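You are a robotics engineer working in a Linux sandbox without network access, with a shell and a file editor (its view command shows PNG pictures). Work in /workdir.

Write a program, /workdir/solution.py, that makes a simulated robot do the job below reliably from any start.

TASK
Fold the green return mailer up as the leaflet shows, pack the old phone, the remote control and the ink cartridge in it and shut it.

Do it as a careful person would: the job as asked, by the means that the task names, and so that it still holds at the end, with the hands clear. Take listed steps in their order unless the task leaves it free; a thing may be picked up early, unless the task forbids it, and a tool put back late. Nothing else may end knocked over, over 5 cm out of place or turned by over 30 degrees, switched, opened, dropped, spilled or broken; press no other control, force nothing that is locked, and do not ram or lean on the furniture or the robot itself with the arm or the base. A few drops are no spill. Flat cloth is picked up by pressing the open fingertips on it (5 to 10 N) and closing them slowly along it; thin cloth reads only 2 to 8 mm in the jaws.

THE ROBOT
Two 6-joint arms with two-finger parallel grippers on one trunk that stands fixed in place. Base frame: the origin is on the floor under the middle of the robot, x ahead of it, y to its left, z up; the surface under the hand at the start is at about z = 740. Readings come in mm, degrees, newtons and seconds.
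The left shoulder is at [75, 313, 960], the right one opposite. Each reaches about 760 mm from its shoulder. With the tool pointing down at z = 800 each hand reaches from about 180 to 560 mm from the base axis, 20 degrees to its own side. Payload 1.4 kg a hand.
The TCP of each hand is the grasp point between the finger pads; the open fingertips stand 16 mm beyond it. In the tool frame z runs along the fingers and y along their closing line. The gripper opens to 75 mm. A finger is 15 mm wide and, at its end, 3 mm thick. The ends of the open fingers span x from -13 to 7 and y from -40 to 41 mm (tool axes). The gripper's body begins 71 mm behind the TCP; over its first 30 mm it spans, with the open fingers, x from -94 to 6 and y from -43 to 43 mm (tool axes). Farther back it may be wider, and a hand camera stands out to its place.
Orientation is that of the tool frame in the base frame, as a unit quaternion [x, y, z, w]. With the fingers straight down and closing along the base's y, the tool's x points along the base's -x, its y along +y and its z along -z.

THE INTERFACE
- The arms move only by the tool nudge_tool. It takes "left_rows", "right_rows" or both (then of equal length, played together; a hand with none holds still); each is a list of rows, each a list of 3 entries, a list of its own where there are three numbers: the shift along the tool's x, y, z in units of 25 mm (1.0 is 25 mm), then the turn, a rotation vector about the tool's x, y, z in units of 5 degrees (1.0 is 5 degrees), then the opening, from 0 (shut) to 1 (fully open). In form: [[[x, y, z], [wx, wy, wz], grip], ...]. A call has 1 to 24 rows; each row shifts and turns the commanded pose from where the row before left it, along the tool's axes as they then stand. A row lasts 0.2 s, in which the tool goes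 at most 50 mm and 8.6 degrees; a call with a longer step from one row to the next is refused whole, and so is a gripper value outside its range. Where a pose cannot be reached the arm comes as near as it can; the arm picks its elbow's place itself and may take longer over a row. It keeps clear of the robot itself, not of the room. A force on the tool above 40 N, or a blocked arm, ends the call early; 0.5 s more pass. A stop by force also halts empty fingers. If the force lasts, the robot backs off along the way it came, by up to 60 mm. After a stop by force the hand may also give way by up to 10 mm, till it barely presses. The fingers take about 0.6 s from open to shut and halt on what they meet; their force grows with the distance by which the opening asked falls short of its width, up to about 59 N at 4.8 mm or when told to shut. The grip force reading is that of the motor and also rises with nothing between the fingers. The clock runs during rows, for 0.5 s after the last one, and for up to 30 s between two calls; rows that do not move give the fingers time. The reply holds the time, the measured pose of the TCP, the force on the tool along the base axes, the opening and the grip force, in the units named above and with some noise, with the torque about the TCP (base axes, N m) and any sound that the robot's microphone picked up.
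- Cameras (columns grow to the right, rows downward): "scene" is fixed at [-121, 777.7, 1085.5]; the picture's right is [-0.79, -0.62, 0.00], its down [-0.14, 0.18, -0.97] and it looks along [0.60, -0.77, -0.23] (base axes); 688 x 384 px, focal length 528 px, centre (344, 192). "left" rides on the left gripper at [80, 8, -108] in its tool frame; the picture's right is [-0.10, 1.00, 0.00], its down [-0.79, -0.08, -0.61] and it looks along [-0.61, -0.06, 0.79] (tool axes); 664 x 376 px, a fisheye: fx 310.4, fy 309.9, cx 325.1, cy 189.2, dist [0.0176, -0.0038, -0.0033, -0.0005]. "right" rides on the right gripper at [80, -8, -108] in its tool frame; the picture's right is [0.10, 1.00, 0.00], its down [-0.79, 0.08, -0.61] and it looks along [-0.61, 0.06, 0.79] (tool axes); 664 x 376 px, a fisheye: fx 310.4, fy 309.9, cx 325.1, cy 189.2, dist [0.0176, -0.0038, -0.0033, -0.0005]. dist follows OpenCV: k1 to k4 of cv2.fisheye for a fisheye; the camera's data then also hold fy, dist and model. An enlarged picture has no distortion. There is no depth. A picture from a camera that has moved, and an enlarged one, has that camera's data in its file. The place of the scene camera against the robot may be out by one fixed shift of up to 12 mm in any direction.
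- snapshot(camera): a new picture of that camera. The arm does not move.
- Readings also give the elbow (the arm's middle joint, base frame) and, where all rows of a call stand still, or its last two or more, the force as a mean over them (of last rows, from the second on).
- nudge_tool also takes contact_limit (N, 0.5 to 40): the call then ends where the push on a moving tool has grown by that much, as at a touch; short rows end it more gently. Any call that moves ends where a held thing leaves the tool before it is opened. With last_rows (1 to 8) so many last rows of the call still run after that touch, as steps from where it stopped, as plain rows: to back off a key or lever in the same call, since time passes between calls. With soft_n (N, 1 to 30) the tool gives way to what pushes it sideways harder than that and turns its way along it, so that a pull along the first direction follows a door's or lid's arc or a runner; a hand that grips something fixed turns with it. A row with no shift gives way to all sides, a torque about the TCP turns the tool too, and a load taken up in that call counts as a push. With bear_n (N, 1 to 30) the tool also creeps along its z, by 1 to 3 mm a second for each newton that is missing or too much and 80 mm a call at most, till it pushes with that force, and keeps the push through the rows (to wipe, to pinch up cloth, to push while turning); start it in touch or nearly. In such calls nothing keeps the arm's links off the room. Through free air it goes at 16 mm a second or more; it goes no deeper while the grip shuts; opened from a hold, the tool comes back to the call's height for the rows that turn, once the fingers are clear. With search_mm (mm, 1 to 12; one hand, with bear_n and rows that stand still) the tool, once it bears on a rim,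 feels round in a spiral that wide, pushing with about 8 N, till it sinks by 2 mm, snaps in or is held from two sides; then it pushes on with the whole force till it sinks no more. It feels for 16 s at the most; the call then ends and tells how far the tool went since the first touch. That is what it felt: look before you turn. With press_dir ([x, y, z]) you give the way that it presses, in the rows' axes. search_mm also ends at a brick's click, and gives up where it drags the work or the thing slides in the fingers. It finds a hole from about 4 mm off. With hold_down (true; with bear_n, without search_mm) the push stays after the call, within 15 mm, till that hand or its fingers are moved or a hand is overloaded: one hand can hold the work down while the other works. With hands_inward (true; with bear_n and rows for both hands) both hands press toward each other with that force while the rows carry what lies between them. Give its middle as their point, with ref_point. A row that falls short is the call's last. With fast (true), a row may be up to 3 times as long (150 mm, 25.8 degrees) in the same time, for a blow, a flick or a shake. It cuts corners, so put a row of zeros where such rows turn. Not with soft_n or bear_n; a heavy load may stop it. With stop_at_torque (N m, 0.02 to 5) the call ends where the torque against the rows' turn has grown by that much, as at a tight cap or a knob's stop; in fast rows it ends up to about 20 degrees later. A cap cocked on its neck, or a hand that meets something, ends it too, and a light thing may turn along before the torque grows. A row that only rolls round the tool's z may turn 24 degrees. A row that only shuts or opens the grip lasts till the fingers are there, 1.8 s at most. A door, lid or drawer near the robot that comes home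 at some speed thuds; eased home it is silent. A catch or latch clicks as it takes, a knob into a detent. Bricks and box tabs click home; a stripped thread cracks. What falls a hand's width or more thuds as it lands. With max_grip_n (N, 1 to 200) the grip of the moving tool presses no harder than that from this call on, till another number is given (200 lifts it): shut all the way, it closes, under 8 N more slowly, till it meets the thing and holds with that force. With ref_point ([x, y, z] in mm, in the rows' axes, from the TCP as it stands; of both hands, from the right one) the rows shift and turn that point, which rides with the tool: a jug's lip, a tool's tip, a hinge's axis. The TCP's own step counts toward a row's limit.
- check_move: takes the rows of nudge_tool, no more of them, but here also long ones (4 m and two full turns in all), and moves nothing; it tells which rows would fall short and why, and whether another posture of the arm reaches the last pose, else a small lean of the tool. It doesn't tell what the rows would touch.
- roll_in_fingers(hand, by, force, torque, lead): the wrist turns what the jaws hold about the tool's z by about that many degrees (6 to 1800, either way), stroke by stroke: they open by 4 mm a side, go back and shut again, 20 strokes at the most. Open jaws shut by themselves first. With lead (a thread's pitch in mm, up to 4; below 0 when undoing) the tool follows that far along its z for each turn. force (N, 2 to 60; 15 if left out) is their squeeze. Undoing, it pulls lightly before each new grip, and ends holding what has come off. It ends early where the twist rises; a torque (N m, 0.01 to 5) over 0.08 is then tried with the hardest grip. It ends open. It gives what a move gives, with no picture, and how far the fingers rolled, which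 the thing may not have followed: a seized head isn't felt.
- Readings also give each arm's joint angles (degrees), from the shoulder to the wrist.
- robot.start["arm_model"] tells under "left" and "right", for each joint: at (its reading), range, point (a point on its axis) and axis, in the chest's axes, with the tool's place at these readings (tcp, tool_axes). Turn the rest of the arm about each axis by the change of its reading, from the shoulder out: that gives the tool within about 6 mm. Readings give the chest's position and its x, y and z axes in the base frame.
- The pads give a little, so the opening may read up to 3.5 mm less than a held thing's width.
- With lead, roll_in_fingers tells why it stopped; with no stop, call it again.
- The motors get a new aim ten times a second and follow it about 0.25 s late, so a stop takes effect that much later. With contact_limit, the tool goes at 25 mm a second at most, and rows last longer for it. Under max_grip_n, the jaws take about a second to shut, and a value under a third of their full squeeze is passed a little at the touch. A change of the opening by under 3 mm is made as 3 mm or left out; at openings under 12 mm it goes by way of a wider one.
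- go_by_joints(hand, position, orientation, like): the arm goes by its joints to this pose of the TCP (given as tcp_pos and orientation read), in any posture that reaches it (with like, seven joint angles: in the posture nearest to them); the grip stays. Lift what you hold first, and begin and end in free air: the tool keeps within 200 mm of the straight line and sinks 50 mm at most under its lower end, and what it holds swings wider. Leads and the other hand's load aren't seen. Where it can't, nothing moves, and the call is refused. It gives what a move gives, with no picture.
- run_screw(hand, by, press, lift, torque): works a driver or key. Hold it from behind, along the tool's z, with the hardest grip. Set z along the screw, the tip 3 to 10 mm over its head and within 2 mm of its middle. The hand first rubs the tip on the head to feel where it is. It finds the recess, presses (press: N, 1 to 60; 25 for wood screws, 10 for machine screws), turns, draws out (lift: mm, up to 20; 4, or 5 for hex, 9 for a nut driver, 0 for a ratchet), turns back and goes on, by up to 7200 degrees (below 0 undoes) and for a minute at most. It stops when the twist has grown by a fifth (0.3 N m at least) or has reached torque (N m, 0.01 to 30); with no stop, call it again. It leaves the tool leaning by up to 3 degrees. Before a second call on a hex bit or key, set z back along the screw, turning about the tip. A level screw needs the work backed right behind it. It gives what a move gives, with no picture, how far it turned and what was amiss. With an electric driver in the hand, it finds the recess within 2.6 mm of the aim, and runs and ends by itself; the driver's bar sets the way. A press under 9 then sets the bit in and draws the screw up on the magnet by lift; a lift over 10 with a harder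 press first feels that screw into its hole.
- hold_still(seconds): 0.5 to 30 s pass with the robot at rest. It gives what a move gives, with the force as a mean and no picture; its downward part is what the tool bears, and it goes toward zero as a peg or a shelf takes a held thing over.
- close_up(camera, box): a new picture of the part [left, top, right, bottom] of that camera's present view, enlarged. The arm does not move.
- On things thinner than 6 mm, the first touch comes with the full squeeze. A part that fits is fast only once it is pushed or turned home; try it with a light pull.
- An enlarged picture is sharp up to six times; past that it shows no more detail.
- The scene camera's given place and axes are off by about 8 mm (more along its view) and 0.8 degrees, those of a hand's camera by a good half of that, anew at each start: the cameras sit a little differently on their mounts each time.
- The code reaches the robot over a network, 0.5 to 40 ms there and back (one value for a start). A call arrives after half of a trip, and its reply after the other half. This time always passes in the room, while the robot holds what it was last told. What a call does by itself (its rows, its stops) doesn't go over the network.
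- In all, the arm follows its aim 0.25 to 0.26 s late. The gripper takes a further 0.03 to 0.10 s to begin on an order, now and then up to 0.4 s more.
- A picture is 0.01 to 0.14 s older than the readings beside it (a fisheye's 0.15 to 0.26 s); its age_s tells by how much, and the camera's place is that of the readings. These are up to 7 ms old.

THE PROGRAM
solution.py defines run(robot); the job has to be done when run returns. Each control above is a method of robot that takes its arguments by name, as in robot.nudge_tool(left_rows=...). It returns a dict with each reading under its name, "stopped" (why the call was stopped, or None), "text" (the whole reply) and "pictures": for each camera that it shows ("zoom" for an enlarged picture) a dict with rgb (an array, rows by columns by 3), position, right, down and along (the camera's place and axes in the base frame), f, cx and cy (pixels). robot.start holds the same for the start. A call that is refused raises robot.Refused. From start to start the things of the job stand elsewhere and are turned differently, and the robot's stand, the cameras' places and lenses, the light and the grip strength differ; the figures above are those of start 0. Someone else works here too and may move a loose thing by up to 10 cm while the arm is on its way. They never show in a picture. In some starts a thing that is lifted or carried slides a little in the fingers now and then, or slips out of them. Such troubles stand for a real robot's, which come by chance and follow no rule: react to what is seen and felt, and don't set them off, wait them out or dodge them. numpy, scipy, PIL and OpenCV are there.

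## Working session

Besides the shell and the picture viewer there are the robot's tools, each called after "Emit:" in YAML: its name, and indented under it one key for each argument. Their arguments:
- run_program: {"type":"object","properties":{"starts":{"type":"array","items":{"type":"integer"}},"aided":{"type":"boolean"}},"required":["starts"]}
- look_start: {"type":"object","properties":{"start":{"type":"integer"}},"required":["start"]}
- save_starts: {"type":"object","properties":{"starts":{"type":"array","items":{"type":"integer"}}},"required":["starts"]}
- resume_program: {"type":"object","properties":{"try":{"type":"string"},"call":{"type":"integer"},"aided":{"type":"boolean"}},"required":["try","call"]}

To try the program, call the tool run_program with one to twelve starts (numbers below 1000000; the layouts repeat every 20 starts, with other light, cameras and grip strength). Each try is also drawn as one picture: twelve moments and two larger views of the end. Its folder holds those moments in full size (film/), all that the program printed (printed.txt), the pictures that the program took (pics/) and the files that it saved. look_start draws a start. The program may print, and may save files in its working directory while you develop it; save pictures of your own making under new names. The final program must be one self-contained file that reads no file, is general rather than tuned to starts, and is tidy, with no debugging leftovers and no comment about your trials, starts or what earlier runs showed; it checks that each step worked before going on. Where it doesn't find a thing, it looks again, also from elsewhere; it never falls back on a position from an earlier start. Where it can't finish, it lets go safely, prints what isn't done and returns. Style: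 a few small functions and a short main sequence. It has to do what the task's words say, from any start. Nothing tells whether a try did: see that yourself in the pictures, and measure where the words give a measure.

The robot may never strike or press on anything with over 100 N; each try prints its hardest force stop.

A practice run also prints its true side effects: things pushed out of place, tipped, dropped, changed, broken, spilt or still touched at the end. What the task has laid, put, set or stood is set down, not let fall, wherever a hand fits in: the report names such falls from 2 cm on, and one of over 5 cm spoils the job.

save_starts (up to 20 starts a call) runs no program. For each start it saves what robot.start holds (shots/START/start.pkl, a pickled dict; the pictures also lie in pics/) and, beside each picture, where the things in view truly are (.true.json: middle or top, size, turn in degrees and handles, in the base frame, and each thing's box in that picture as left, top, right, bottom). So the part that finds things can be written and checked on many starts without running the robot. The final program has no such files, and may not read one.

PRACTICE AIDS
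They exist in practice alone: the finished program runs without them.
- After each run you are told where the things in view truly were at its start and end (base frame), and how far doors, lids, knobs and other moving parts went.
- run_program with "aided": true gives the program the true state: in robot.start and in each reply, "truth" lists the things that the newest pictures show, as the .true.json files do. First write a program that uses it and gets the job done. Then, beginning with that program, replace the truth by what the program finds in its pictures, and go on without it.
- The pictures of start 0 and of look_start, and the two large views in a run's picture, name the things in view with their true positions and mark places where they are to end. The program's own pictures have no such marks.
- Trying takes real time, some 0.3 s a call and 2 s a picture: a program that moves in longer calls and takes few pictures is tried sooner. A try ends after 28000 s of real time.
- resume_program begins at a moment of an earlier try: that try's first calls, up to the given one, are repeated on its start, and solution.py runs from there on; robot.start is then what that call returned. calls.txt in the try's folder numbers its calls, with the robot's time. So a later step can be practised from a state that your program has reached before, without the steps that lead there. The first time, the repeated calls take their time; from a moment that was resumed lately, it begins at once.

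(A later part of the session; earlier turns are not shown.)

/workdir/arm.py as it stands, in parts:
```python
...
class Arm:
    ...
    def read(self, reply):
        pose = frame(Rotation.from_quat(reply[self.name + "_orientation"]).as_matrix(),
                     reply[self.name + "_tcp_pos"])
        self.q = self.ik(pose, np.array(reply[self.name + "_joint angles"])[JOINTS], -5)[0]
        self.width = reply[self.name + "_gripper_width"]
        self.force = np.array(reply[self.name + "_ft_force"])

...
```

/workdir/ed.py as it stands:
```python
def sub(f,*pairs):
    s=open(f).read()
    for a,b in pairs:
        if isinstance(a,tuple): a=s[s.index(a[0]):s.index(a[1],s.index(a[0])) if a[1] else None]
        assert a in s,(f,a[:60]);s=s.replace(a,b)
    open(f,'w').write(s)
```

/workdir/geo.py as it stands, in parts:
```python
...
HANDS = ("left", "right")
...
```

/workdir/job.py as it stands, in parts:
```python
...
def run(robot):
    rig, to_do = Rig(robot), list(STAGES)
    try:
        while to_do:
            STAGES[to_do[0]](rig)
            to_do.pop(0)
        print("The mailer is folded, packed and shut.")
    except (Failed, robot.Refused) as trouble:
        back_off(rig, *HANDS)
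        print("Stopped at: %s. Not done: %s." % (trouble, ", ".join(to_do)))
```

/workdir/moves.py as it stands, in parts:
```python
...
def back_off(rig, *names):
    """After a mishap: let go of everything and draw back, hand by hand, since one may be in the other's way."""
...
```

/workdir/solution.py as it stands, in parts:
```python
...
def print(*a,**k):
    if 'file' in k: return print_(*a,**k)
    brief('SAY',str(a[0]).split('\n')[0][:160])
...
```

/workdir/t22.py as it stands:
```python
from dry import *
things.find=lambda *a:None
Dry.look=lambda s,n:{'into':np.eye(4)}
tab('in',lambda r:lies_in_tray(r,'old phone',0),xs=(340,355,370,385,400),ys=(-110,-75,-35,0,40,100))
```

```bash
cd /workdir && python3 t22.py; cat eye.py card.py
```

```text
in         ..... | ..... | ..... | ..... | ..... | .....
from arm import *
# ------------------------------------------------------------------ cameras

def project(picture, points):
    """Pixels of points that are given in the camera's frame."""
    centre = (picture["cx"] - 0.5, picture["cy"] - 0.5)
    if picture.get("model") != "fisheye":
        return points[..., :2] / np.maximum(points[..., 2:], 1e-3) * picture["f"] + centre
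    r = np.maximum(np.hypot(points[..., 0], points[..., 1]), 1e-9)
    t = np.minimum(np.arctan2(r, points[..., 2]), 1.6)
    scale = t * np.polyval([*picture["dist"][::-1], 1], t * t) / r
    return points[..., :2] * scale[..., None] * (picture["f"], picture["fy"]) + centre


def rays(picture, pixels):
    """Unit rays of a hand camera's pixels, in the camera's frame."""
    m = (np.asarray(pixels, float) + 0.5 - (picture["cx"], picture["cy"])) / (picture["f"], picture["fy"])
    r = t = np.maximum(np.linalg.norm(m, axis=-1), 1e-9)
    for _ in range(6):
        t = r / np.polyval([*picture["dist"][::-1], 1], t * t)
    return np.concatenate([m * (np.sin(t) / r)[..., None], np.cos(t)[..., None]], -1)


def sample(image, pixels):
    pixels = pixels.astype(np.float32)
    return cv2.remap(image, pixels[..., 0], pixels[..., 1], cv2.INTER_LINEAR)


def colours(picture):
    """How green and how wooden each pixel is, from 0 to 1, and its brightness against the table's."""
    if "colours" not in picture:
        rgb = cv2.GaussianBlur(picture["rgb"].astype(np.float32), (0, 0), 0.7) + 2
        tint, light = np.log(rgb[..., ::2] / rgb[..., 1:2]), rgb.mean(2)
        gripper = rgb[325:365, 260:400].mean((0, 1))
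        wood = np.log(gripper[::2] / gripper[1]) + (0.15, -0.25)
        for _ in range(3):
            table = np.linalg.norm(tint - wood, axis=2) < 0.14
            check(table.any(), "the camera sees no table")
            table &= light >= min(np.percentile(light, 60), np.percentile(light[table], 70))
            wood = np.median(tint[table], 0)
        red, blue = np.moveaxis(tint - wood, 2, 0)
        picture["colours"] = np.dstack([np.clip((-0.27 - red) / 0.16, 0, 1) * (blue < 0.3),
                                        np.clip((0.19 - np.hypot(red, 0.8 * blue)) / 0.08, 0, 1),
                                        light / np.median(light[table])]).astype(np.float32)
    return picture["colours"]


# --------------------------------------------------------------- flat blank

CARD = 2.8
HALF_OUTLINE = [
    (-119, 0), (-120.5, 5.5), (-124.5, 9.5), (-129.7, 11), (-129.7, 95.3), (-127.4, 97), (-125.4, 122.8),
    (-111.4, 147), (-64, 147), (-60.1, 143), (-60.1, 97), (-57.5, 104), (-57.5, 172), (-53.2, 172.5),
    (-50.6, 249.3), (50.6, 249.3), (53.2, 172.5), (57.5, 172), (57.5, 104), (60.1, 97), (60.1, 143), (64, 147),
    (111.4, 147), (125.4, 122.8), (127.4, 97), (130.3, 94), (130.6, 88), (132.5, 88), (137.5, 105),
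    (143.7, 116), (152.7, 127.4), (165.7, 139.8), (179, 150.7), (209.5, 150.7), (233.2, 87.6), (239.5, 87.4),
    (240.3, 82.4), (285.5, 82.4), (293, 80.8), (299.8, 76.4), (304.2, 69.8), (305.7, 62.4), (305.7, 0)]


def mirrored(half):
    return np.array(half + [(u, -v) for u, v in half[::-1] if v], float)


OUTLINE = mirrored(HALF_OUTLINE)


def along_edges(polygon, step):
    """Points along a polygon's sides, with their outward normals."""
    sense = np.sign(cv2.contourArea(polygon.astype(np.float32), True))
    points, normals = [], []
    for a, b in zip(polygon, np.roll(polygon, -1, 0)):
        length = np.linalg.norm(b - a)
        if length >= 6:
            n, d = max(1, int((length - 3) / step)), (b - a) / length
            points += [(*(a + d * (1.5 + (i + 0.5) / n * (length - 3))), 0) for i in range(n)]
            normals += [(sense * d[1], -sense * d[0], 0)] * n
    return np.array(points), np.array(normals)


def fit_blank(picture, pose, spans=(30, 18, 10, 5, 3)):
    """Refine the flat blank's pose in the camera's frame on its outline: pose, covariance, edge count."""
    points, normals = along_edges(OUTLINE, 4)
    points = points + CARD * Z
    image, first = colours(picture), pose
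    for span in spans:
        p = project(picture, apply(pose, points))
        along = project(picture, apply(pose, points + np.cross(Z, normals))) - p
        out = project(picture, apply(pose, points + normals)) - p
        n = along[:, ::-1] * (1, -1) / (np.linalg.norm(along, axis=1, keepdims=True) + 1e-9)
        n *= np.sign((n * out).sum(1, keepdims=True))
        s = np.arange(-span - 6, span + 6.1, 0.5)
        strip, s = sample(image, p[:, None] + s[:, None] * n[:, None]), s[12:-12]

        def mean(channel, a, b):
            return np.mean([strip[:, 12 + d:12 + d + len(s), channel] for d in range(a, b + 1)], 0)

        drop = np.clip(mean(0, -3, -1) - mean(0, 1, 3), 0, 1)
        score = drop * (mean(0, -8, -2) * mean(1, 6, 12) > 0.4) * (1 - 0.5 * np.abs(s) / span)
        near = drop * (np.abs(s - s[score.argmax(1), None]) <= 1.5)
        seen = score.max(1) > 0.2
        if seen.sum() < 20:
            return pose, None, 0
        found = (p + n * ((near * s).sum(1) / (near.sum(1) + 1e-9))[:, None])[seen]

        def misses(x):
            moved = twist(x) @ pose
            return np.r_[((project(picture, apply(moved, points[seen])) - found) * n[seen]).sum(1),
                         gap(first, moved) / (60, 60, 60, 10, 10, 10)]

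        x, left, spread = minimise(misses, np.zeros(6), max(0.5, span / 6), 2)
        pose = twist(x) @ pose
    return pose, spread, int((np.abs(left[:-6]) < 0.8).sum())


def never_dark(pictures):
    """Each pixel's greatest brightness, with green counted as bright: it is low on the hand's own fingers."""
    return np.max([colours(p) @ np.float32([0.45, 0, 1]) for p in pictures], 0)


def finger_tips(pictures, arm):
    """Pixels of the two open fingertips."""
    light = never_dark(pictures)
    tips = []
    for x, y in project(pictures[0], apply(inv(arm.given_mount), FINGER_TIPS)):
        left, top = int(x) - 45, int(y) - 45
        patch = cv2.resize(light[top:top + 115, left:left + 90], None, fx=4, fy=4, interpolation=cv2.INTER_CUBIC)
        dark = patch < (np.percentile(patch, 2) + np.percentile(patch, 60)) / 2
        _, labels, stats, _ = cv2.connectedComponentsWithStats(dark.astype(np.uint8))
        rows, columns = np.nonzero(labels == 1 + stats[1:, cv2.CC_STAT_AREA].argmax())
        end = rows < rows.min() + 12
        tips.append((left + (columns[end].mean() + 0.5) / 4 - 0.5, top + rows.min() / 4 - 0.5))
    return np.array(tips)


FINGER_TIPS = np.array([(6, -39.4, TIP), (6, 39.4, TIP)])
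ERROR_SIZE = np.array([0.7, 0.7, 0.7, 2, 2, 2, 3, 3, 2, 0.5, 0.5, 0.5, 3, 3, 3, 0.5, 0.5, 0.5])


def calibrate(rig, views, tips, box):
    """Fit both arms' errors and the blank's pose to views of the flat blank."""
    floor = np.diag([0.6, 0.6, 0.6, 0.15, 0.15, 0.15]) ** 2
    weights = [np.linalg.cholesky(np.linalg.inv(view["spread"] + floor)).T for view in views]

    def misses(x):
        for i, name in enumerate(HANDS):
            rig[name].set_errors(x[3 + 18 * i:21 + 18 * i].copy())
        out = [x[3:] / np.tile(ERROR_SIZE, 2)]
        for view, weight in zip(views, weights):
            off = inv(rig.camera(view)) @ planar(*x[:3]) @ inv(view["blank"])
            out.append(weight @ gap(np.eye(4), off))
        for name, (picture, pixels) in tips.items():
            out.append((project(picture, apply(inv(rig[name].mount), FINGER_TIPS)) - pixels).ravel() / 0.4)
        return np.concatenate(out)

    x = np.r_[box[0, 3], box[1, 3], heading(box), rig["left"].errors, rig["right"].errors]
    x, left, _ = minimise(misses, minimise(misses, x, 30, 1)[0], 3, 2)
    return planar(*x[:3]), left

from eye import *
# ------------------------------------------------------ tracking the mailer

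SIDE_PANELS = {
    "outer": ("base", 98.2, [(-57.5, 98.2), (-57.5, 171.4), (57.5, 171.4), (57.5, 98.2)]),
    "top": ("outer", 171.4, [(-54, 171.4), (-53.2, 178), (53.2, 178), (54, 171.4)]),
    "inner": ("top", 178, [(-53.2, 178), (-50.6, 249.3), (50.6, 249.3), (53.2, 178)]),
    "front ear": ("front", 95, [(-127.4, 95), (-125.4, 122.8), (-111.4, 147), (-62, 147), (-60.1, 95)]),
    "back ear": ("back", 95, [(127.4, 95), (125.4, 122.8), (111.4, 147), (62, 147), (60.1, 95)]),
    "wing": ("lid", 87, [(132.5, 87), (137.5, 105), (152.7, 127.4), (179, 150.7), (209.5, 150.7), (233.2, 87)])}
MIDDLE_PANELS = {
    "base": (None, 0, [(-56.5, 98.2), (56.5, 98.2)]),
    "front": ("base", -56.5, [(-119, 0), (-124.5, 9.5), (-129.7, 11), (-129.7, 95.3), (-56.5, 95.3)]),
    "back": ("base", 56.5, [(56.5, 95.3), (129.6, 95.3)]),
    "lid": ("back", 129.6, [(129.6, 87.4), (239, 87.4)]),
    "tuck": ("lid", 239, [(239, 82.4), (285.5, 82.4), (299.8, 76.4), (305.7, 62.4)])}


def ring(corners, z=0.0):
    """Points along a polygon, so close together that a fisheye does not bend what lies between them."""
    corners = np.c_[corners, np.full(len(corners), z)]
    return np.vstack([np.linspace(a, b, 1 + int(np.linalg.norm(b - a) / 25), endpoint=False)
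                      for a, b in zip(corners, np.roll(corners, -1, 0))])


def all_panels():
    """Each panel's parent, a point on its crease, the crease's direction and its outline in the flat blank."""
    panels = {part: (parent, np.array([u, 0, CARD / 2]), -Y if u >= 0 else Y, ring(mirrored(half)))
              for part, (parent, u, half) in MIDDLE_PANELS.items()}
    for name, s in SIDE.items():
        for part, (parent, v, corners) in SIDE_PANELS.items():
            panels[name + " " + part] = (parent if parent in MIDDLE_PANELS else name + " " + parent,
                                         np.array([0, s * v, CARD / 2]), s * X, ring(np.array(corners) * (1, s)))
    return panels


PANELS = all_panels()
STOPS = {"outer": 91, "back": 92, "lid": 93}


def folded(box, angles):
    """The pose of each panel; a back wall's angle below 0 means that it lies flat and the base has rocked up."""
    back = angles.get("back", 0)
    poses, angles = {None: box @ hinge((56.5, 0, 0), Y, max(-back, 0))}, dict(angles, back=abs(back))
    for part, (parent, point, axis, _) in PANELS.items():
        poses[part] = poses[parent] @ hinge(point, axis, angles[part]) if angles.get(part) else poses[parent]
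    return poses


def silhouette(picture, polygons):
    """The pixels that polygons in the base frame cover."""
    pixels = project(picture, apply(picture["into"], np.vstack(polygons)))
    pixels = np.round(np.clip(pixels, -2000, 2000) * 16).astype(np.int32)
    mask = np.zeros(picture["rgb"].shape[:2], np.uint8)
    for part in np.split(pixels, np.cumsum([len(p) for p in polygons])[:-1]):
        cv2.fillPoly(mask, [part], 1, shift=4)
    return mask


def mailer_mask(picture, poses):
    """The pixels of the faces that the panels turn to the camera."""
    eye = inv(picture["into"])[:3, 3]
    return silhouette(picture, [apply(poses[part], outline + CARD * Z * ((eye - poses[part][:3, 3]) @ poses[part][:3, 2] > 0))
                                for part, (_, _, _, outline) in PANELS.items()])


def total(weights, mask):
    return cv2.mean(weights, mask)[0] * cv2.countNonZero(mask)


def climb(score, x, strides):
    """Better the score by steps along each number and along the way gone so far, with ever shorter strides."""
    x, best = np.array(x, float), score(x)
    for stride in strides:
        for _ in range(8):
            start = x
            for step in [*np.diag(stride * np.ones(len(x))), None]:
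                for way in (x - start,) if step is None else (step, -step):
                    while (value := score(x + way)) > best:
                        x, best = x + way, value
            if x is start:
                break
    return x


def fit_mailer(pictures, box, angles, worked=(), anywhere=False):
    """The pose and the angles at which the mailer best covers what is green, and how well it does so."""
    parts = list(angles)
    first = np.array([box[0, 3], box[1, 3], heading(box)] + [angles[part] for part in parts])
    doubt = np.array([part in worked for part in parts], float)
    stops = np.array([STOPS.get(part.split()[-1], 125) for part in parts])
    weights = []
    for picture in pictures:
        green, wood, light = cv2.split(colours(picture))
        foreign = np.maximum(wood, 0.4 * (light > 0.55)) * (1 if picture["clear"] is None else picture["clear"])
        weights.append(green - (1 - green) * foreign.astype(np.float32))

    def masks(x):
        poses = folded(planar(*x[:3]), dict(zip(parts, x[3:])))
        return [mailer_mask(picture, poses) for picture in pictures]

    def score(x):
        off = (x - first)[3:] ** 2
        cost = 0.5 * off / (1 + doubt * off / 300) + 100 * np.maximum(x[3:] - stops, 0)
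        return sum(map(total, weights, masks(x))) - cost.sum()

    x = first
    if anywhere:
        shifts = np.arange(-160, 161, 40)
        x = max((x + np.r_[a, b, c, np.zeros(len(parts))] for a in shifts for b in shifts for c in (-25, 0, 25)), key=score)
        x = np.r_[climb(lambda y: score(np.r_[y, first[3:]]), x[:3], (16, 6)), first[3:]]
    free = np.eye(len(x))[[3 + parts.index(part) for part in worked]]
    for stride in (3, 1.5):
        tried = itertools.product(*[range(-48 * (part == "back"), 110, 6 * len(worked)) for part in worked])
        x = max([x] + [x + (angle - free @ x) @ free for angle in tried if worked], key=score)
        x = climb(score, x, (stride, stride / 3))
    good = sum(total(np.maximum(w, 0), mask) for w, mask in zip(weights, masks(x)))
    bad = sum(total(np.maximum(-w, 0), mask) for w, mask in zip(weights, masks(x)))
    return planar(*x[:3]), dict(zip(parts, x[3:])), good / (good + bad + 1000)
```

```bash
cd /workdir && cat table.py tray.py; sed -n 40,100p geo.py
```

```text
from moves import *
# ---------------------------------------------------- the table and the blank

HIGH_VIEWS = [((300, 220, 950), 0, 0, 0), ((350, 200, 940), 25, 180, 0), ((330, 70, 930), 15, 150, -20)]
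LOW_VIEWS = [((290, 130, 900), 0, 0, 0), ((250, 120, 810), 25, 90, -20), ((400, 100, 820), 20, 0, -80),
             ((330, 20, 830), 25, 150, -30), ((380, 130, 800), 15, -90, 30), ((260, 50, 850), 10, 180, -100),
             ((400, 130, 860), 30, 60, -60)]
CELL = 4
CELLS = np.dstack(np.meshgrid(np.arange(100, 900, CELL), np.arange(-600, 600, CELL), indexing="ij"))


def tour(rig, name, views):
    """Pictures of one hand from its lookout and from the given poses."""
    s, pictures = SIDE[name], [rig.look(name)]
    for (x, y, z), lean, toward, yaw in views:
        try:
            rig.move(speed=40, **{name: tool((x, s * y, z), lean, s * toward, s * yaw)})
        except Failed:
            continue
        pictures.append(rig.look(name))
    park(rig, name)
    return pictures


def survey(rig, views):
    """Calibrate both arms on pictures of the flat blank, and so find it; gives the pictures."""
    for _ in range(3):
        park(rig, *HANDS)
        tours = {name: tour(rig, name, views) for name in HANDS}
        pictures, good = tours["left"] + tours["right"], []
        for picture in pictures:
            box = fit_mailer([picture], rig.box, {}, anywhere=True)[0]
            picture["blank"], picture["spread"], picture["edges"] = fit_blank(picture, picture["into"] @ box)
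            if picture["edges"] > 80:
                good.append(picture)
                rig.box = box
        if len(good) > 0.7 * len(pictures):
            tips = {name: (tours[name][0], finger_tips(tours[name], rig[name])) for name in HANDS}
            for name in HANDS:
                rig[name].clear = cv2.erode(np.float32(never_dark(tours[name]) > 0.7), np.ones((9, 9)))
            rig.box, misses = calibrate(rig, good, tips, rig.box)
            if np.mean(np.abs(misses) > 5) < 0.03:
                for name, (picture, *_) in tours.items():
                    if picture["edges"] > 80:
                        rig[name].trim = picture["blank"] @ inv(rig.box) @ rig.camera(picture)
                return [dict(p, into=inv(rig.camera(p)), clear=rig[p["hand"]].clear) for p in pictures]
    raise Failed("the flat mailer was not found")


def from_above(pictures, height):
    """The mean colours that the pictures show on the cells of a level plane, and which cells are seen at all."""
    sums, counts = 0, 0
    for picture in pictures:
        points = apply(picture["into"], np.dstack([CELLS, np.full(CELLS.shape[:2], TABLE + height)]))
        pixels = project(picture, points)
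        seen = (sample(picture["clear"], pixels) > 0.99) & (points[..., 2] > 0)
        sums, counts = sums + sample(colours(picture), pixels) * seen[..., None], counts + seen
    return sums / np.maximum(counts, 1)[..., None], counts > 0


def footprint(box, margin):
    """The cells that the flat blank covers, with a margin."""
    corners = (apply(box, np.c_[OUTLINE, 0 * OUTLINE[:, 0]])[:, :2] - CELLS[0, 0]) / CELL
    outside = cv2.fillPoly(np.ones(CELLS.shape[:2], np.uint8), [np.round(corners[:, ::-1]).astype(np.int32)], 0)
    return cv2.distanceTransform(outside, cv2.DIST_L2, 3) * CELL <= margin


def plan(rig, pictures):
    """Note the table's left edge, and choose free places for the blank in good reach: a straight one and a turned one."""
    top, seen = from_above(pictures, 0)
    wood = np.where(seen & ~footprint(rig.box, 8), top[..., 1], 1)
    x, y = CELLS[:, 0, 0], CELLS[0, :, 1]
    taken = (wood < 0.4) & (x > 285)[:, None]
    table = np.percentile(wood[(x > 280) & (x < 700)], 60, axis=0)
    rig.edge = y[np.cumsum((table - 0.85) * (y > 150)).argmax()]

    def cost(place):
        box = planar(*place)
        room = footprint(box, 8)
        for spot in apply(box, [(u, s * v, 0) for u, v in ((0, 262), (85, 158)) for s in (1, -1)]):
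            room |= np.linalg.norm(CELLS - spot[:2], axis=2) < 22
        a, b, _ = place
        return (taken & room).sum() + ((a - 348 + 0.1 * abs(b)) / 5) ** 2 + (b / 20) ** 2 + 3 * max(0, 340 - a)

    straight = min(itertools.product(range(328, 357, 4), range(-88, 41, 8), [0]), key=cost)
    turned = min(itertools.product(range(324, 337, 4), range(-24, 25, 8), (-24, 24)), key=cost)
    return planar(*straight), planar(*turned)


def drag(rig, goal):
    """Draw the flat blank to the goal by two fingertips on its side walls."""
    def tips(box):
        return {name: standing(apply(box, (25, s * 150, CARD)), yaw=-s * 70) for name, s in SIDE.items()}

    press(rig, 5, **tips(rig.box))
    end = {name: goal @ inv(rig.box) @ rig[name].pose for name in HANDS}
    way = {name: unit(end[name][:3, 3] - rig[name].pose[:3, 3]) for name in HANDS}
    rig.move(speed=8, pushes={name: -5 * Z + 2 * way[name] for name in HANDS},
             **{name: frame(p=3 * way[name]) @ end[name] for name in HANDS})
    rig.settle(*HANDS, within=2.5, tries=4)
    for name in HANDS:
        rig[name].relax()
    rig.hold(2)
    lift(rig, 60, *HANDS)
    rig.box = goal


def stands_at(rig, goal, within):
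    off = gap(rig.box, goal)
    return np.linalg.norm(off[:2]) < within and abs(off[5]) < within / 3


def place_blank(rig, goal):
    """Draw the blank to the goal, or near it if something stops it short."""
    within = iter((9, 9, 14, 20, 20, 20))
    attempt(rig, "bringing the blank into place", lambda: stands_at(rig, goal, next(within)), drag, goal)


def lay_out(rig):
    """Find the blank, bring it to a good place and calibrate the arms on it there.

    If it has to stay near the trunk, it is turned for a start, which gives more room at the front wall.
    """
    rig.move(speed=40, **{name: frame(p=min(0, 280 - rig[name].goal[0, 3]) * X) @ rig[name].goal for name in HANDS})
    straight, turned = plan(rig, survey(rig, HIGH_VIEWS))
    place_blank(rig, straight)
    rig.place = planar(*rig.box[:2, 3], 0)
    if rig.box[0, 3] < 334:
        place_blank(rig, turned)
    survey(rig, LOW_VIEWS)
from fold import *
# --------------------------------------------------------- building the tray

WORK_X = 365


def raise_back_wall(rig, name, start, end):
    """Take the back wall, which stands at `start` degrees, by the ear on the hand's side and turn it up."""
    s, arm, helper = SIDE[name], rig[name], rig[other(name)]
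    grasp = tool((88 + start / 5, s * 95.5, 22), end - 47, 0, 0)

    def turned(angle):
        return rig.box @ hinge((56.5, 0, CARD / 2), Y, -angle) @ grasp

    pinch(rig, name, turned(start), 0.4)
    arm.pusher = apply(inv(grasp), (56.5, s * 95, 0))
    if start:
        slide = planar(WORK_X + 5, rig.box[1, 3], 0) @ inv(rig.box)
        rig.move(speed=6, **{hand.name: slide @ hand.goal for hand in (arm, helper) if hand.width < 10})
        rig.box = slide @ rig.box
        if helper.width < 10:
            let_go(rig, helper.name)
    rig.move(speed=8, pushes={name: -3 * Z}, **{name: turned(start + 3)})
    rig.move(speed=8, pushes={name: -5 * Z}, **{name: [turned(a) for a in np.linspace(start + 8, end, 6)]})
    rig.hold(1)
    check(arm.width > 1.2, "the back wall's ear slipped away")
    rig.box, rig.angle["back"] = frame(p=gap(arm.goal, arm.pose)[:3] * (1, 1, 0)) @ rig.box, end - 3


def side_wall(rig, name, u, tilt):
    s = SIDE[name]
    return Flap(rig, name, name + " outer", (u, s * 98.2, s * 90), 73.2, -s * 90, tilt=tilt)


def roll(rig, name):
    """With the open fingers astride a curled side, raise its outer wall and roll its inner wall into the tray."""
    flap = side_wall(rig, name, -13, 25)
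    outer = rig.angle[name + " outer"]
    slope = min(outer + rig.angle.get(name + " top", 0) + rig.angle[name + " inner"], 160)

    def on_inner_wall(first, second, lean, off=0):
        first = max(first, outer)
        x, _, z = rot(Y, -first) @ X * 76.5 + rot(Y, -max(first + second, slope)) @ X * 42
        return flap.tip(x + off, z, lean, 31)

    behind = on_inner_wall(0, 0, 48, 40)
    rig.move(speed=30, grips={name: 62 / 75}, **{name: [raised(behind, 70), behind]})
    for angles in ((0, 0, 48), (outer + 8, 58, 48), (58, 66, 46), (72, 70, 42), (85, 74, 37)):
        flap.go(8, on_inner_wall(*angles), (-1.5, 0, 0))
    flap.go(8, flap.tip(-50, 80, 30, 31), (-1.5, 0, 0))
    rig.angle.update({name + " outer": 50, name + " top": 36, name + " inner": 74})
    for z, lean, width in ((48, 12, 55), (42, 0, 48), (30, 0, 38), (18, 0, 28)):
        rig.move(speed=5, grips={name: width / 75}, pushes={name: flap.H[:3, :3] @ (-1, 0, -2)},
                 **{name: flap.tip(1.4, z, lean, -width / 2)})
    rig.move(speed=5, **{name: flap.tip(1.4, 20, 0, -7)})
    rig.hold(4, **{name: 12 / 75})


def latch(rig, name):
    """Bear on the wall's top with the palm, squeeze the tabs along the floor into their slots, ease the grip and press them home."""
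    flap, arm = side_wall(rig, name, 10, 35), rig[name]

    def bear(*forces, z=8):
        for force in forces:
            if force < 17 or np.linalg.norm(arm.force) < 30:
                flap.go(3, [flap.tip(1.4, z, 0, -5)] * 3, force * np.array([-0.1, -0.1 * SIDE[name], -1]))
                rig.hold(2)

    arm.pusher, rig.heard = np.array([6, 0, -66]), []
    for load in (14, 12, 16, 14):
        bear(0, z=16)
        rig.hold(2, **{name: 14 / 75})
        bear(6, load)
        for squeeze in (200, 2):
            rig.squeeze(name, squeeze)
        check(6 < arm.width < 14, "the fingers do not hold the side's two walls")
        bear(16, 19, 22)
        rig.hold(20, **{name: 14 / 75})
        if "click" in str(rig.heard):
            break
    rig.robot.hold_still(seconds=6)
    bear(0, z=16)
    check("click" in str(rig.heard), "the tabs did not click")
    let_go(rig, name)


def roll_and_latch(rig, name):
    """Roll a side and latch it, unless it is seen to stand by itself."""
    track(rig, [name], [name + " outer", name + " inner"])
    if rig.angle[name + " outer"] < 82:
        roll(rig, name)
        latch(rig, name)
    rig.angle.update({name + " outer": 90, name + " top": 87, name + " inner": 93, "front": 88, "back": 89})
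    rig.latched.add(name)


def build_side(rig, name):
    """Roll one side over the ears while the other hand holds the back wall up, or the finished side."""
    holder = other(name)
    if holder in rig.latched:
        pinch(rig, holder, side_wall(rig, holder, 5, 35).tip(1.4, 26, 0, -5), 0.45, 15)
        if rig.box[0, 3] < WORK_X - 5:
            rig.box = planar(WORK_X + 5, rig.box[1, 3], 0)
            rig.move(speed=6, **{holder: side_wall(rig, holder, 5, 35).tip(1.4, 26, 0, -5)})
        rig.bear(**{holder: -5 * Z})
    else:
        if rig.angle.get("back", 0) < 30:
            raise_back_wall(rig, name, 0, 47)
        raise_back_wall(rig, holder, rig.angle["back"], 90)
    attempt(rig, "rolling the %s side" % name, lambda: name in rig.latched, roll_and_latch, name, hands=[name],
            worked=[name + " outer", name + " inner"])
    let_go(rig, holder)


def build_tray(rig):
    first = near_hand(rig)
    for name in (first, other(first)):
        attempt(rig, "building the %s side" % name, lambda: name in rig.latched, build_side, name, worked=["back", name + " outer"])


def slide_tray(rig, goal):
    """Pinch the front wall and slide the tray over the table."""
    name = near_hand(rig)
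    grasp = tool((-57, SIDE[name] * 45, 50), yaw=-SIDE[name] * 90)
    pinch(rig, name, rig.box @ grasp, 0.4, 30)
    rig.move(speed=8, **{name: goal @ grasp})
    rig.settle(name, within=2, tries=3)
    rig.box = goal
    let_go(rig, name, 60)


def place_tray(rig, x, y):
    goal = planar(x, y, 0)
    attempt(rig, "sliding the tray", lambda: stands_at(rig, goal, 12), slide_tray, goal)

def frame(R=np.eye(3), p=(0, 0, 0)):
    T = np.eye(4)
    T[:3, :3], T[:3, 3] = R, p
    return T


def inv(T):
    return frame(T[:3, :3].T, -T[:3, :3].T @ T[:3, 3])


def apply(T, points):
    return np.asarray(points, float) @ T[:3, :3].T + T[:3, 3]


def hinge(point, axis, degrees):
    R = rot(axis, degrees)
    return frame(R, point - R @ np.asarray(point, float))


def twist(x):
    return frame(Rotation.from_rotvec(np.radians(x[3:6])).as_matrix(), x[:3])


def gap(A, B):
    """Shift and turn that lead from pose A to pose B, in the outer frame."""
    return np.r_[B[:3, 3] - A[:3, 3], rotvec(B[:3, :3] @ A[:3, :3].T)]


def blend(A, B, t):
    d = gap(A, B) * t
    return frame(twist(d)[:3, :3] @ A[:3, :3], A[:3, 3] + d[:3])


def planar(x, y, yaw, z=TABLE):
    return frame(rot(Z, yaw), (x, y, z))


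def heading(T):
    return np.degrees(np.arctan2(T[1, 0], T[0, 0]))


def square(axes):
    u, _, vt = np.linalg.svd(np.array(axes, float).T)
    return u @ vt


def minimise(misses, x, soft, rounds):
    """Gauss-Newton that discounts misses beyond `soft`: the best x, its misses and its covariance."""
    x = np.array(x, float)
    for _ in range(rounds):
        r = misses(x)
        J = np.array([(misses(x + d) - r) / 0.01 for d in 0.01 * np.eye(len(x))]).T
        for _ in range(4):
            weighted = J.T / (1 + (r / soft) ** 2)
            step = -np.linalg.solve(weighted @ J, weighted @ r)
            x, r = x + step, r + J @ step
    return x, misses(x), np.linalg.inv(weighted @ J)
```

```bash
cd /workdir && cat > head.py <<'E'
"""Fold the return mailer, pack the phone, the remote control and the ink cartridge in it, and shut it.

Lengths are in mm and angles in degrees; poses are 4 x 4 matrices. The mailer's frame (u, v, z) lies under the
middle of its base, with u toward the lid and v to the left. The arms are calibrated on pictures of the flat blank.
After each step a model of the panels is fitted to the hands' pictures, and the step is repeated if it did not work.
"""
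E
python3 - <<'E'
from ed import sub
sub('job.py',('    except (Failed, robot.Refused) as trouble:\n        back_off(rig, *HANDS)\n        print("Stopped at: %s. Not done: %s." % (trouble, ", ".join(to_do)))\n',
'    except Exception as trouble:\n        print("Stopped at: %s. Not done: %s." % (trouble, ", ".join(to_do)))\n        back_off(rig, *HANDS)\n'))
E
cat > f.sh <<'E'
#!/bin/bash
cd /workdir && python3 build.py geo.py arm.py eye.py card.py moves.py table.py fold.py tray.py spot.py things.py lid.py job.py && cat head.py solution.py > s.tmp && mv s.tmp solution.py && python3 -c "import ast;ast.parse(open('solution.py').read())"
E
cp exp_full.py exp.py; ./f.sh; wc solution.py; head -16 solution.py; tail -22 solution.py; python3 -m pyflakes solution.py 2>&1 | head; grep -n "truth\|open(\|import " solution.py
```

```text
 1680  9903 75388 solution.py
"""Fold the return mailer, pack the phone, the remote control and the ink cartridge in it, and shut it.

Lengths are in mm and angles in degrees; poses are 4 x 4 matrices. The mailer's frame (u, v, z) lies under the
middle of its base, with u toward the lid and v to the left. The arms are calibrated on pictures of the flat blank.
After each step a model of the panels is fitted to the hands' pictures, and the step is repeated if it did not work.
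"""
import collections
import contextlib
import itertools
import re

import cv2
import numpy as np
from scipy.spatial.transform import Rotation

# ---------------------------------------------------------------- geometry
    attempt(rig, "shutting the lid", lambda: rig.angle["lid"] > 85, shut, "left", worked=["lid", "tuck"])
    flaps = ["left wing", "right wing", "tuck"]
    track(rig, worked=flaps)
    check(all(rig.angle[part] > 60 for part in flaps), "a flap of the lid is not inside")


# ------------------------------------------------------------------ the job

STAGES = {"laying out the blank": lay_out, "creasing its flaps": crease_flaps, "building the tray": build_tray,
          "packing the three things": pack, "shutting the mailer": close}


def run(robot):
    rig, to_do = Rig(robot), list(STAGES)
    try:
        while to_do:
            STAGES[to_do[0]](rig)
            to_do.pop(0)
        print("The mailer is folded, packed and shut.")
    except Exception as trouble:
        print("Stopped at: %s. Not done: %s." % (trouble, ", ".join(to_do)))
        back_off(rig, *HANDS)
python3.13: No module named pyflakes
7:import collections
8:import contextlib
9:import itertools
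10:import re
12:import cv2
13:import numpy as np
14:from scipy.spatial.transform import Rotation
```

Emit:
run_program:
  starts: [180,181,182,183,184,185,186,187,188,189]

```text
start 180: the program ran to its end; ended at 1392 s after 1476 calls; force stops 0; side effects: none; picture: runs/109_start180/film.png
truly, at the start (base frame, mm): green return mailer middle [399.0, 29.0, 741.0], turned -89.0 degrees; old phone middle [619.0, -201.0, 748.0], turned 136.0 degrees; green return mailer inside top [403.0, 29.0, 743.0], turned -89.0 degrees; remote control middle [452.0, 342.0, 748.0], turned -117.0 degrees; ink cartridge middle [598.0, 289.0, 748.0], turned -86.0 degrees; green return mailer right front ear middle [310.0, -93.0, 741.0], turned to -0.0 degrees (shut 90.0, open 0.0); green return mailer left wall top middle [395.0, 204.0, 741.0], turned to 0.0 degrees (shut 90.0, open 0.0); green return mailer left inner wall middle [394.0, 243.0, 741.0], turned to 0.0 degrees (shut 90.0, open 0.0); green return mailer left outer wall middle [396.0, 164.0, 741.0], turned to -0.0 degrees (shut 90.0, open 0.0); green return mailer left front ear middle [305.0, 147.0, 741.0], turned to -0.0 degrees (shut 90.0, open 0.0); green return mailer right outer wall middle [402.0, -106.0, 741.0], turned to -0.0 degrees (shut 90.0, open 0.0); green return mailer front wall middle [306.0, 27.0, 741.0], turned to -0.0 degrees (shut 90.0, open 0.0); green return mailer right wall top middle [403.0, -146.0, 741.0], turned to 0.0 degrees (shut 90.0, open 0.0); green return mailer right inner wall middle [404.0, -185.0, 741.0], turned to 0.0 degrees (shut 90.0, open 0.0); green return mailer left back ear middle [488.0, 151.0, 741.0], turned to 0.0 degrees (shut 90.0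, open 0.0); green return mailer right back ear middle [493.0, -89.0, 741.0], turned to 0.0 degrees (shut 90.0, open 0.0)
truly, at the end (base frame, mm): green return mailer left wall top middle [352.0, 61.0, 815.0], turned to 87.9 degrees (shut 90.0, open 0.0); green return mailer right wall top middle [358.0, -129.0, 815.0], turned to 88.7 degrees (shut 90.0, open 0.0); green return mailer left outer wall middle [352.0, 65.0, 778.0], turned to 89.6 degrees (shut 90.0, open 0.0); green return mailer right outer wall middle [359.0, -132.0, 778.0], turned to 89.6 degrees (shut 90.0, open 0.0); green return mailer left inner wall middle [352.0, 57.0, 779.0], turned to 91.6 degrees (shut 90.0, open 0.0); green return mailer right inner wall middle [358.0, -125.0, 779.0], turned to 90.8 degrees (shut 90.0, open 0.0); green return mailer lid middle [355.0, -34.0, 812.0], turned to 91.4 degrees (shut 90.0, open 0.0); green return mailer front wall middle [298.0, -36.0, 778.0], turned to 89.3 degrees (shut 90.0, open 0.0)
truly, parts that move: green return mailer right front ear turns from 90 (shut) to 0 (open) degrees: -0 at the start, -6 to 150.7 on the way, 89.5 at the end; green return mailer left wall top turns from 90 (shut) to 0 (open) degrees: 0 at the start, -0.5 to 91.1 on the way, 87.9 at the end; green return mailer left inner wall turns from 90 (shut) to 0 (open) degrees: 0 at the start, -0.1 to 130.8 on the way, 91.6 at the end; green return mailer left outer wall turns from 90 (shut) to 0 (open) degrees: -0 at the start, -0.1 to 90.4 on the way, 89.6 at the end; green return mailer left front ear turns from 90 (shut) to 0 (open) degrees: -0 at the start, -6 to 150.4 on the way, 89.5 at the end; green return mailer right outer wall turns from 90 (shut) to 0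 (open) degrees: -0 at the start, -0.1 to 90.4 on the way, 89.6 at the end; green return mailer front wall turns from 90 (shut) to 0 (open) degrees: -0 at the start, -0 to 138 on the way, 89.3 at the end; green return mailer right wall top turns from 90 (shut) to 0 (open) degrees: 0 at the start, -0.7 to 90.1 on the way, 88.7 at the end
The mailer is folded, packed and shut.

start 181: the program ran to its end; ended at 1523 s after 1620 calls; force stops 2, the hardest at 40 N; side effects: none; picture: runs/109_start181/film.png
truly, at the start (base frame, mm): green return mailer middle [392.0, 81.0, 741.0], turned -103.0 degrees; old phone middle [602.0, -239.0, 748.0], turned -180.0 degrees; green return mailer inside top [396.0, 80.0, 743.0], turned -103.0 degrees; remote control middle [671.0, 296.0, 748.0], turned -8.0 degrees; ink cartridge middle [573.0, 279.0, 748.0], turned -143.0 degrees; green return mailer left front ear middle [329.0, 218.0, 741.0], turned to -0.0 degrees (shut 90.0, open 0.0); green return mailer right wall top middle [353.0, -90.0, 741.0], turned to 0.0 degrees (shut 90.0, open 0.0); green return mailer right inner wall middle [345.0, -128.0, 741.0], turned to 0.0 degrees (shut 90.0, open 0.0); green return mailer right outer wall middle [362.0, -51.0, 741.0], turned to -0.0 degrees (shut 90.0, open 0.0); green return mailer right front ear middle [276.0, -16.0, 741.0], turned to -0.0 degrees (shut 90.0, open 0.0); green return mailer left outer wall middle [422.0, 212.0, 741.0], turned to -0.0 degrees (shut 90.0, open 0.0); green return mailer left wall top middle [430.0, 251.0, 741.0], turned to 0.0 degrees (shut 90.0, open 0.0); green return mailer front wall middle [301.0, 101.0, 741.0], turned to -0.0 degrees (shut 90.0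, open 0.0); green return mailer left inner wall middle [439.0, 289.0, 741.0], turned to 0.0 degrees (shut 90.0, open 0.0); green return mailer right back ear middle [455.0, -57.0, 741.0], turned to 0.0 degrees (shut 90.0, open 0.0); green return mailer left back ear middle [508.0, 178.0, 741.0], turned to 0.0 degrees (shut 90.0, open 0.0)
truly, at the end (base frame, mm): green return mailer left wall top middle [358.0, 57.0, 815.0], turned to 88.6 degrees (shut 90.0, open 0.0); green return mailer right wall top middle [361.0, -133.0, 815.0], turned to 89.7 degrees (shut 90.0, open 0.0); green return mailer left outer wall middle [358.0, 60.0, 778.0], turned to 89.6 degrees (shut 90.0, open 0.0); green return mailer left inner wall middle [358.0, 53.0, 779.0], turned to 90.8 degrees (shut 90.0, open 0.0); green return mailer right outer wall middle [361.0, -137.0, 778.0], turned to 89.6 degrees (shut 90.0, open 0.0); green return mailer right inner wall middle [361.0, -129.0, 779.0], turned to 89.8 degrees (shut 90.0, open 0.0); green return mailer lid middle [360.0, -38.0, 812.0], turned to 91.4 degrees (shut 90.0, open 0.0); green return mailer front wall middle [302.0, -39.0, 778.0], turned to 89.3 degrees (shut 90.0, open 0.0)
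truly, parts that move: green return mailer left front ear turns from 90 (shut) to 0 (open) degrees: -0 at the start, -4 to 150.6 on the way, 89.5 at the end; green return mailer right wall top turns from 90 (shut) to 0 (open) degrees: 0 at the start, -0.5 to 90.8 on the way, 89.7 at the end; green return mailer right inner wall turns from 90 (shut) to 0 (open) degrees: 0 at the start, -0.1 to 139.8 on the way, 89.8 at the end; green return mailer right outer wall turns from 90 (shut) to 0 (open) degrees: -0 at the start, -0.2 to 90.4 on the way, 89.6 at the end; green return mailer right front ear turns from 90 (shut) to 0 (open) degrees: -0 at the start, -4 to 151 on the way, 89.5 at the end; green return mailer left outer wall turns from 90 (shut) to 0 (open) degrees: -0 at the start, -0.1 to 90.4 on the way, 89.6 at the end; green return mailer left wall top turns from 90 (shut) to 0 (open) degrees: 0 at the start, -0.5 to 91.3 on the way, 88.6 at the end; green return mailer front wall turns from 90 (shut) to 0 (open) degrees: -0 at the start, -0 to 136.8 on the way, 89.3 at the end
folding the front wall: the flap did not come up
folding the front wall: a move was cut short: stopped in row 1 (right hand): the force on the tool passed its limit at 40 N (the readings are from after the stop); the commanded pose is now the measured one
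folding the front wall: a move was cut short: stopped in row 1 (right hand): the force on the tool passed its limit at 40 N (the readings are from after the stop); the commanded pose is now the measured one
folding the front wall: the flap did not come up
folding the left back ear: the flap did not come up
The mailer is folded, packed and shut.

start 182: the program ran to its end; ended at 1345 s after 1405 calls; force stops 0; side effects: none; picture: runs/109_start182/film.png
truly, at the start (base frame, mm): green return mailer middle [355.0, -13.0, 741.0], turned -114.0 degrees; old phone middle [601.0, -368.0, 748.0], turned -53.0 degrees; green return mailer inside top [359.0, -15.0, 743.0], turned -114.0 degrees; remote control middle [576.0, 179.0, 748.0], turned -107.0 degrees; ink cartridge middle [332.0, 256.0, 748.0], turned 120.0 degrees; green return mailer right outer wall middle [301.0, -137.0, 741.0], turned to -0.0 degrees (shut 90.0, open 0.0); green return mailer left front ear middle [320.0, 133.0, 741.0], turned to -0.0 degrees (shut 90.0, open 0.0); green return mailer right wall top middle [285.0, -174.0, 741.0], turned to 0.0 degrees (shut 90.0, open 0.0); green return mailer right back ear middle [391.0, -160.0, 741.0], turned to 0.0 degrees (shut 90.0, open 0.0); green return mailer right front ear middle [223.0, -87.0, 741.0], turned to -0.0 degrees (shut 90.0, open 0.0); green return mailer left outer wall middle [409.0, 110.0, 741.0], turned to -0.0 degrees (shut 90.0, open 0.0); green return mailer right inner wall middle [269.0, -209.0, 741.0], turned to 0.0 degrees (shut 90.0, open 0.0); green return mailer front wall middle [270.0, 24.0, 741.0], turned to -0.0 degrees (shut 90.0, open 0.0); green return mailer left wall top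 middle [425.0, 147.0, 741.0], turned to 0.0 degrees (shut 90.0, open 0.0); green return mailer back wall middle [440.0, -51.0, 741.0], turned to -0.0 degrees (shut 90.0, open 0.0); green return mailer left inner wall middle [441.0, 183.0, 741.0], turned to 0.0 degrees (shut 90.0, open 0.0)
truly, at the end (base frame, mm): green return mailer left wall top middle [356.0, 64.0, 815.0], turned to 88.2 degrees (shut 90.0, open 0.0); green return mailer right wall top middle [374.0, -126.0, 815.0], turned to 87.7 degrees (shut 90.0, open 0.0); green return mailer left outer wall middle [356.0, 67.0, 778.0], turned to 89.6 degrees (shut 90.0, open 0.0); green return mailer right outer wall middle [374.0, -129.0, 778.0], turned to 89.6 degrees (shut 90.0, open 0.0); green return mailer left inner wall middle [356.0, 60.0, 779.0], turned to 91.2 degrees (shut 90.0, open 0.0); green return mailer right inner wall middle [374.0, -122.0, 779.0], turned to 91.8 degrees (shut 90.0, open 0.0); green return mailer lid middle [365.0, -31.0, 812.0], turned to 91.4 degrees (shut 90.0, open 0.0); green return mailer front wall middle [308.0, -36.0, 778.0], turned to 89.3 degrees (shut 90.0, open 0.0); bottle cap middle [528.0, 472.0, 734.0], turned -94.0 degrees
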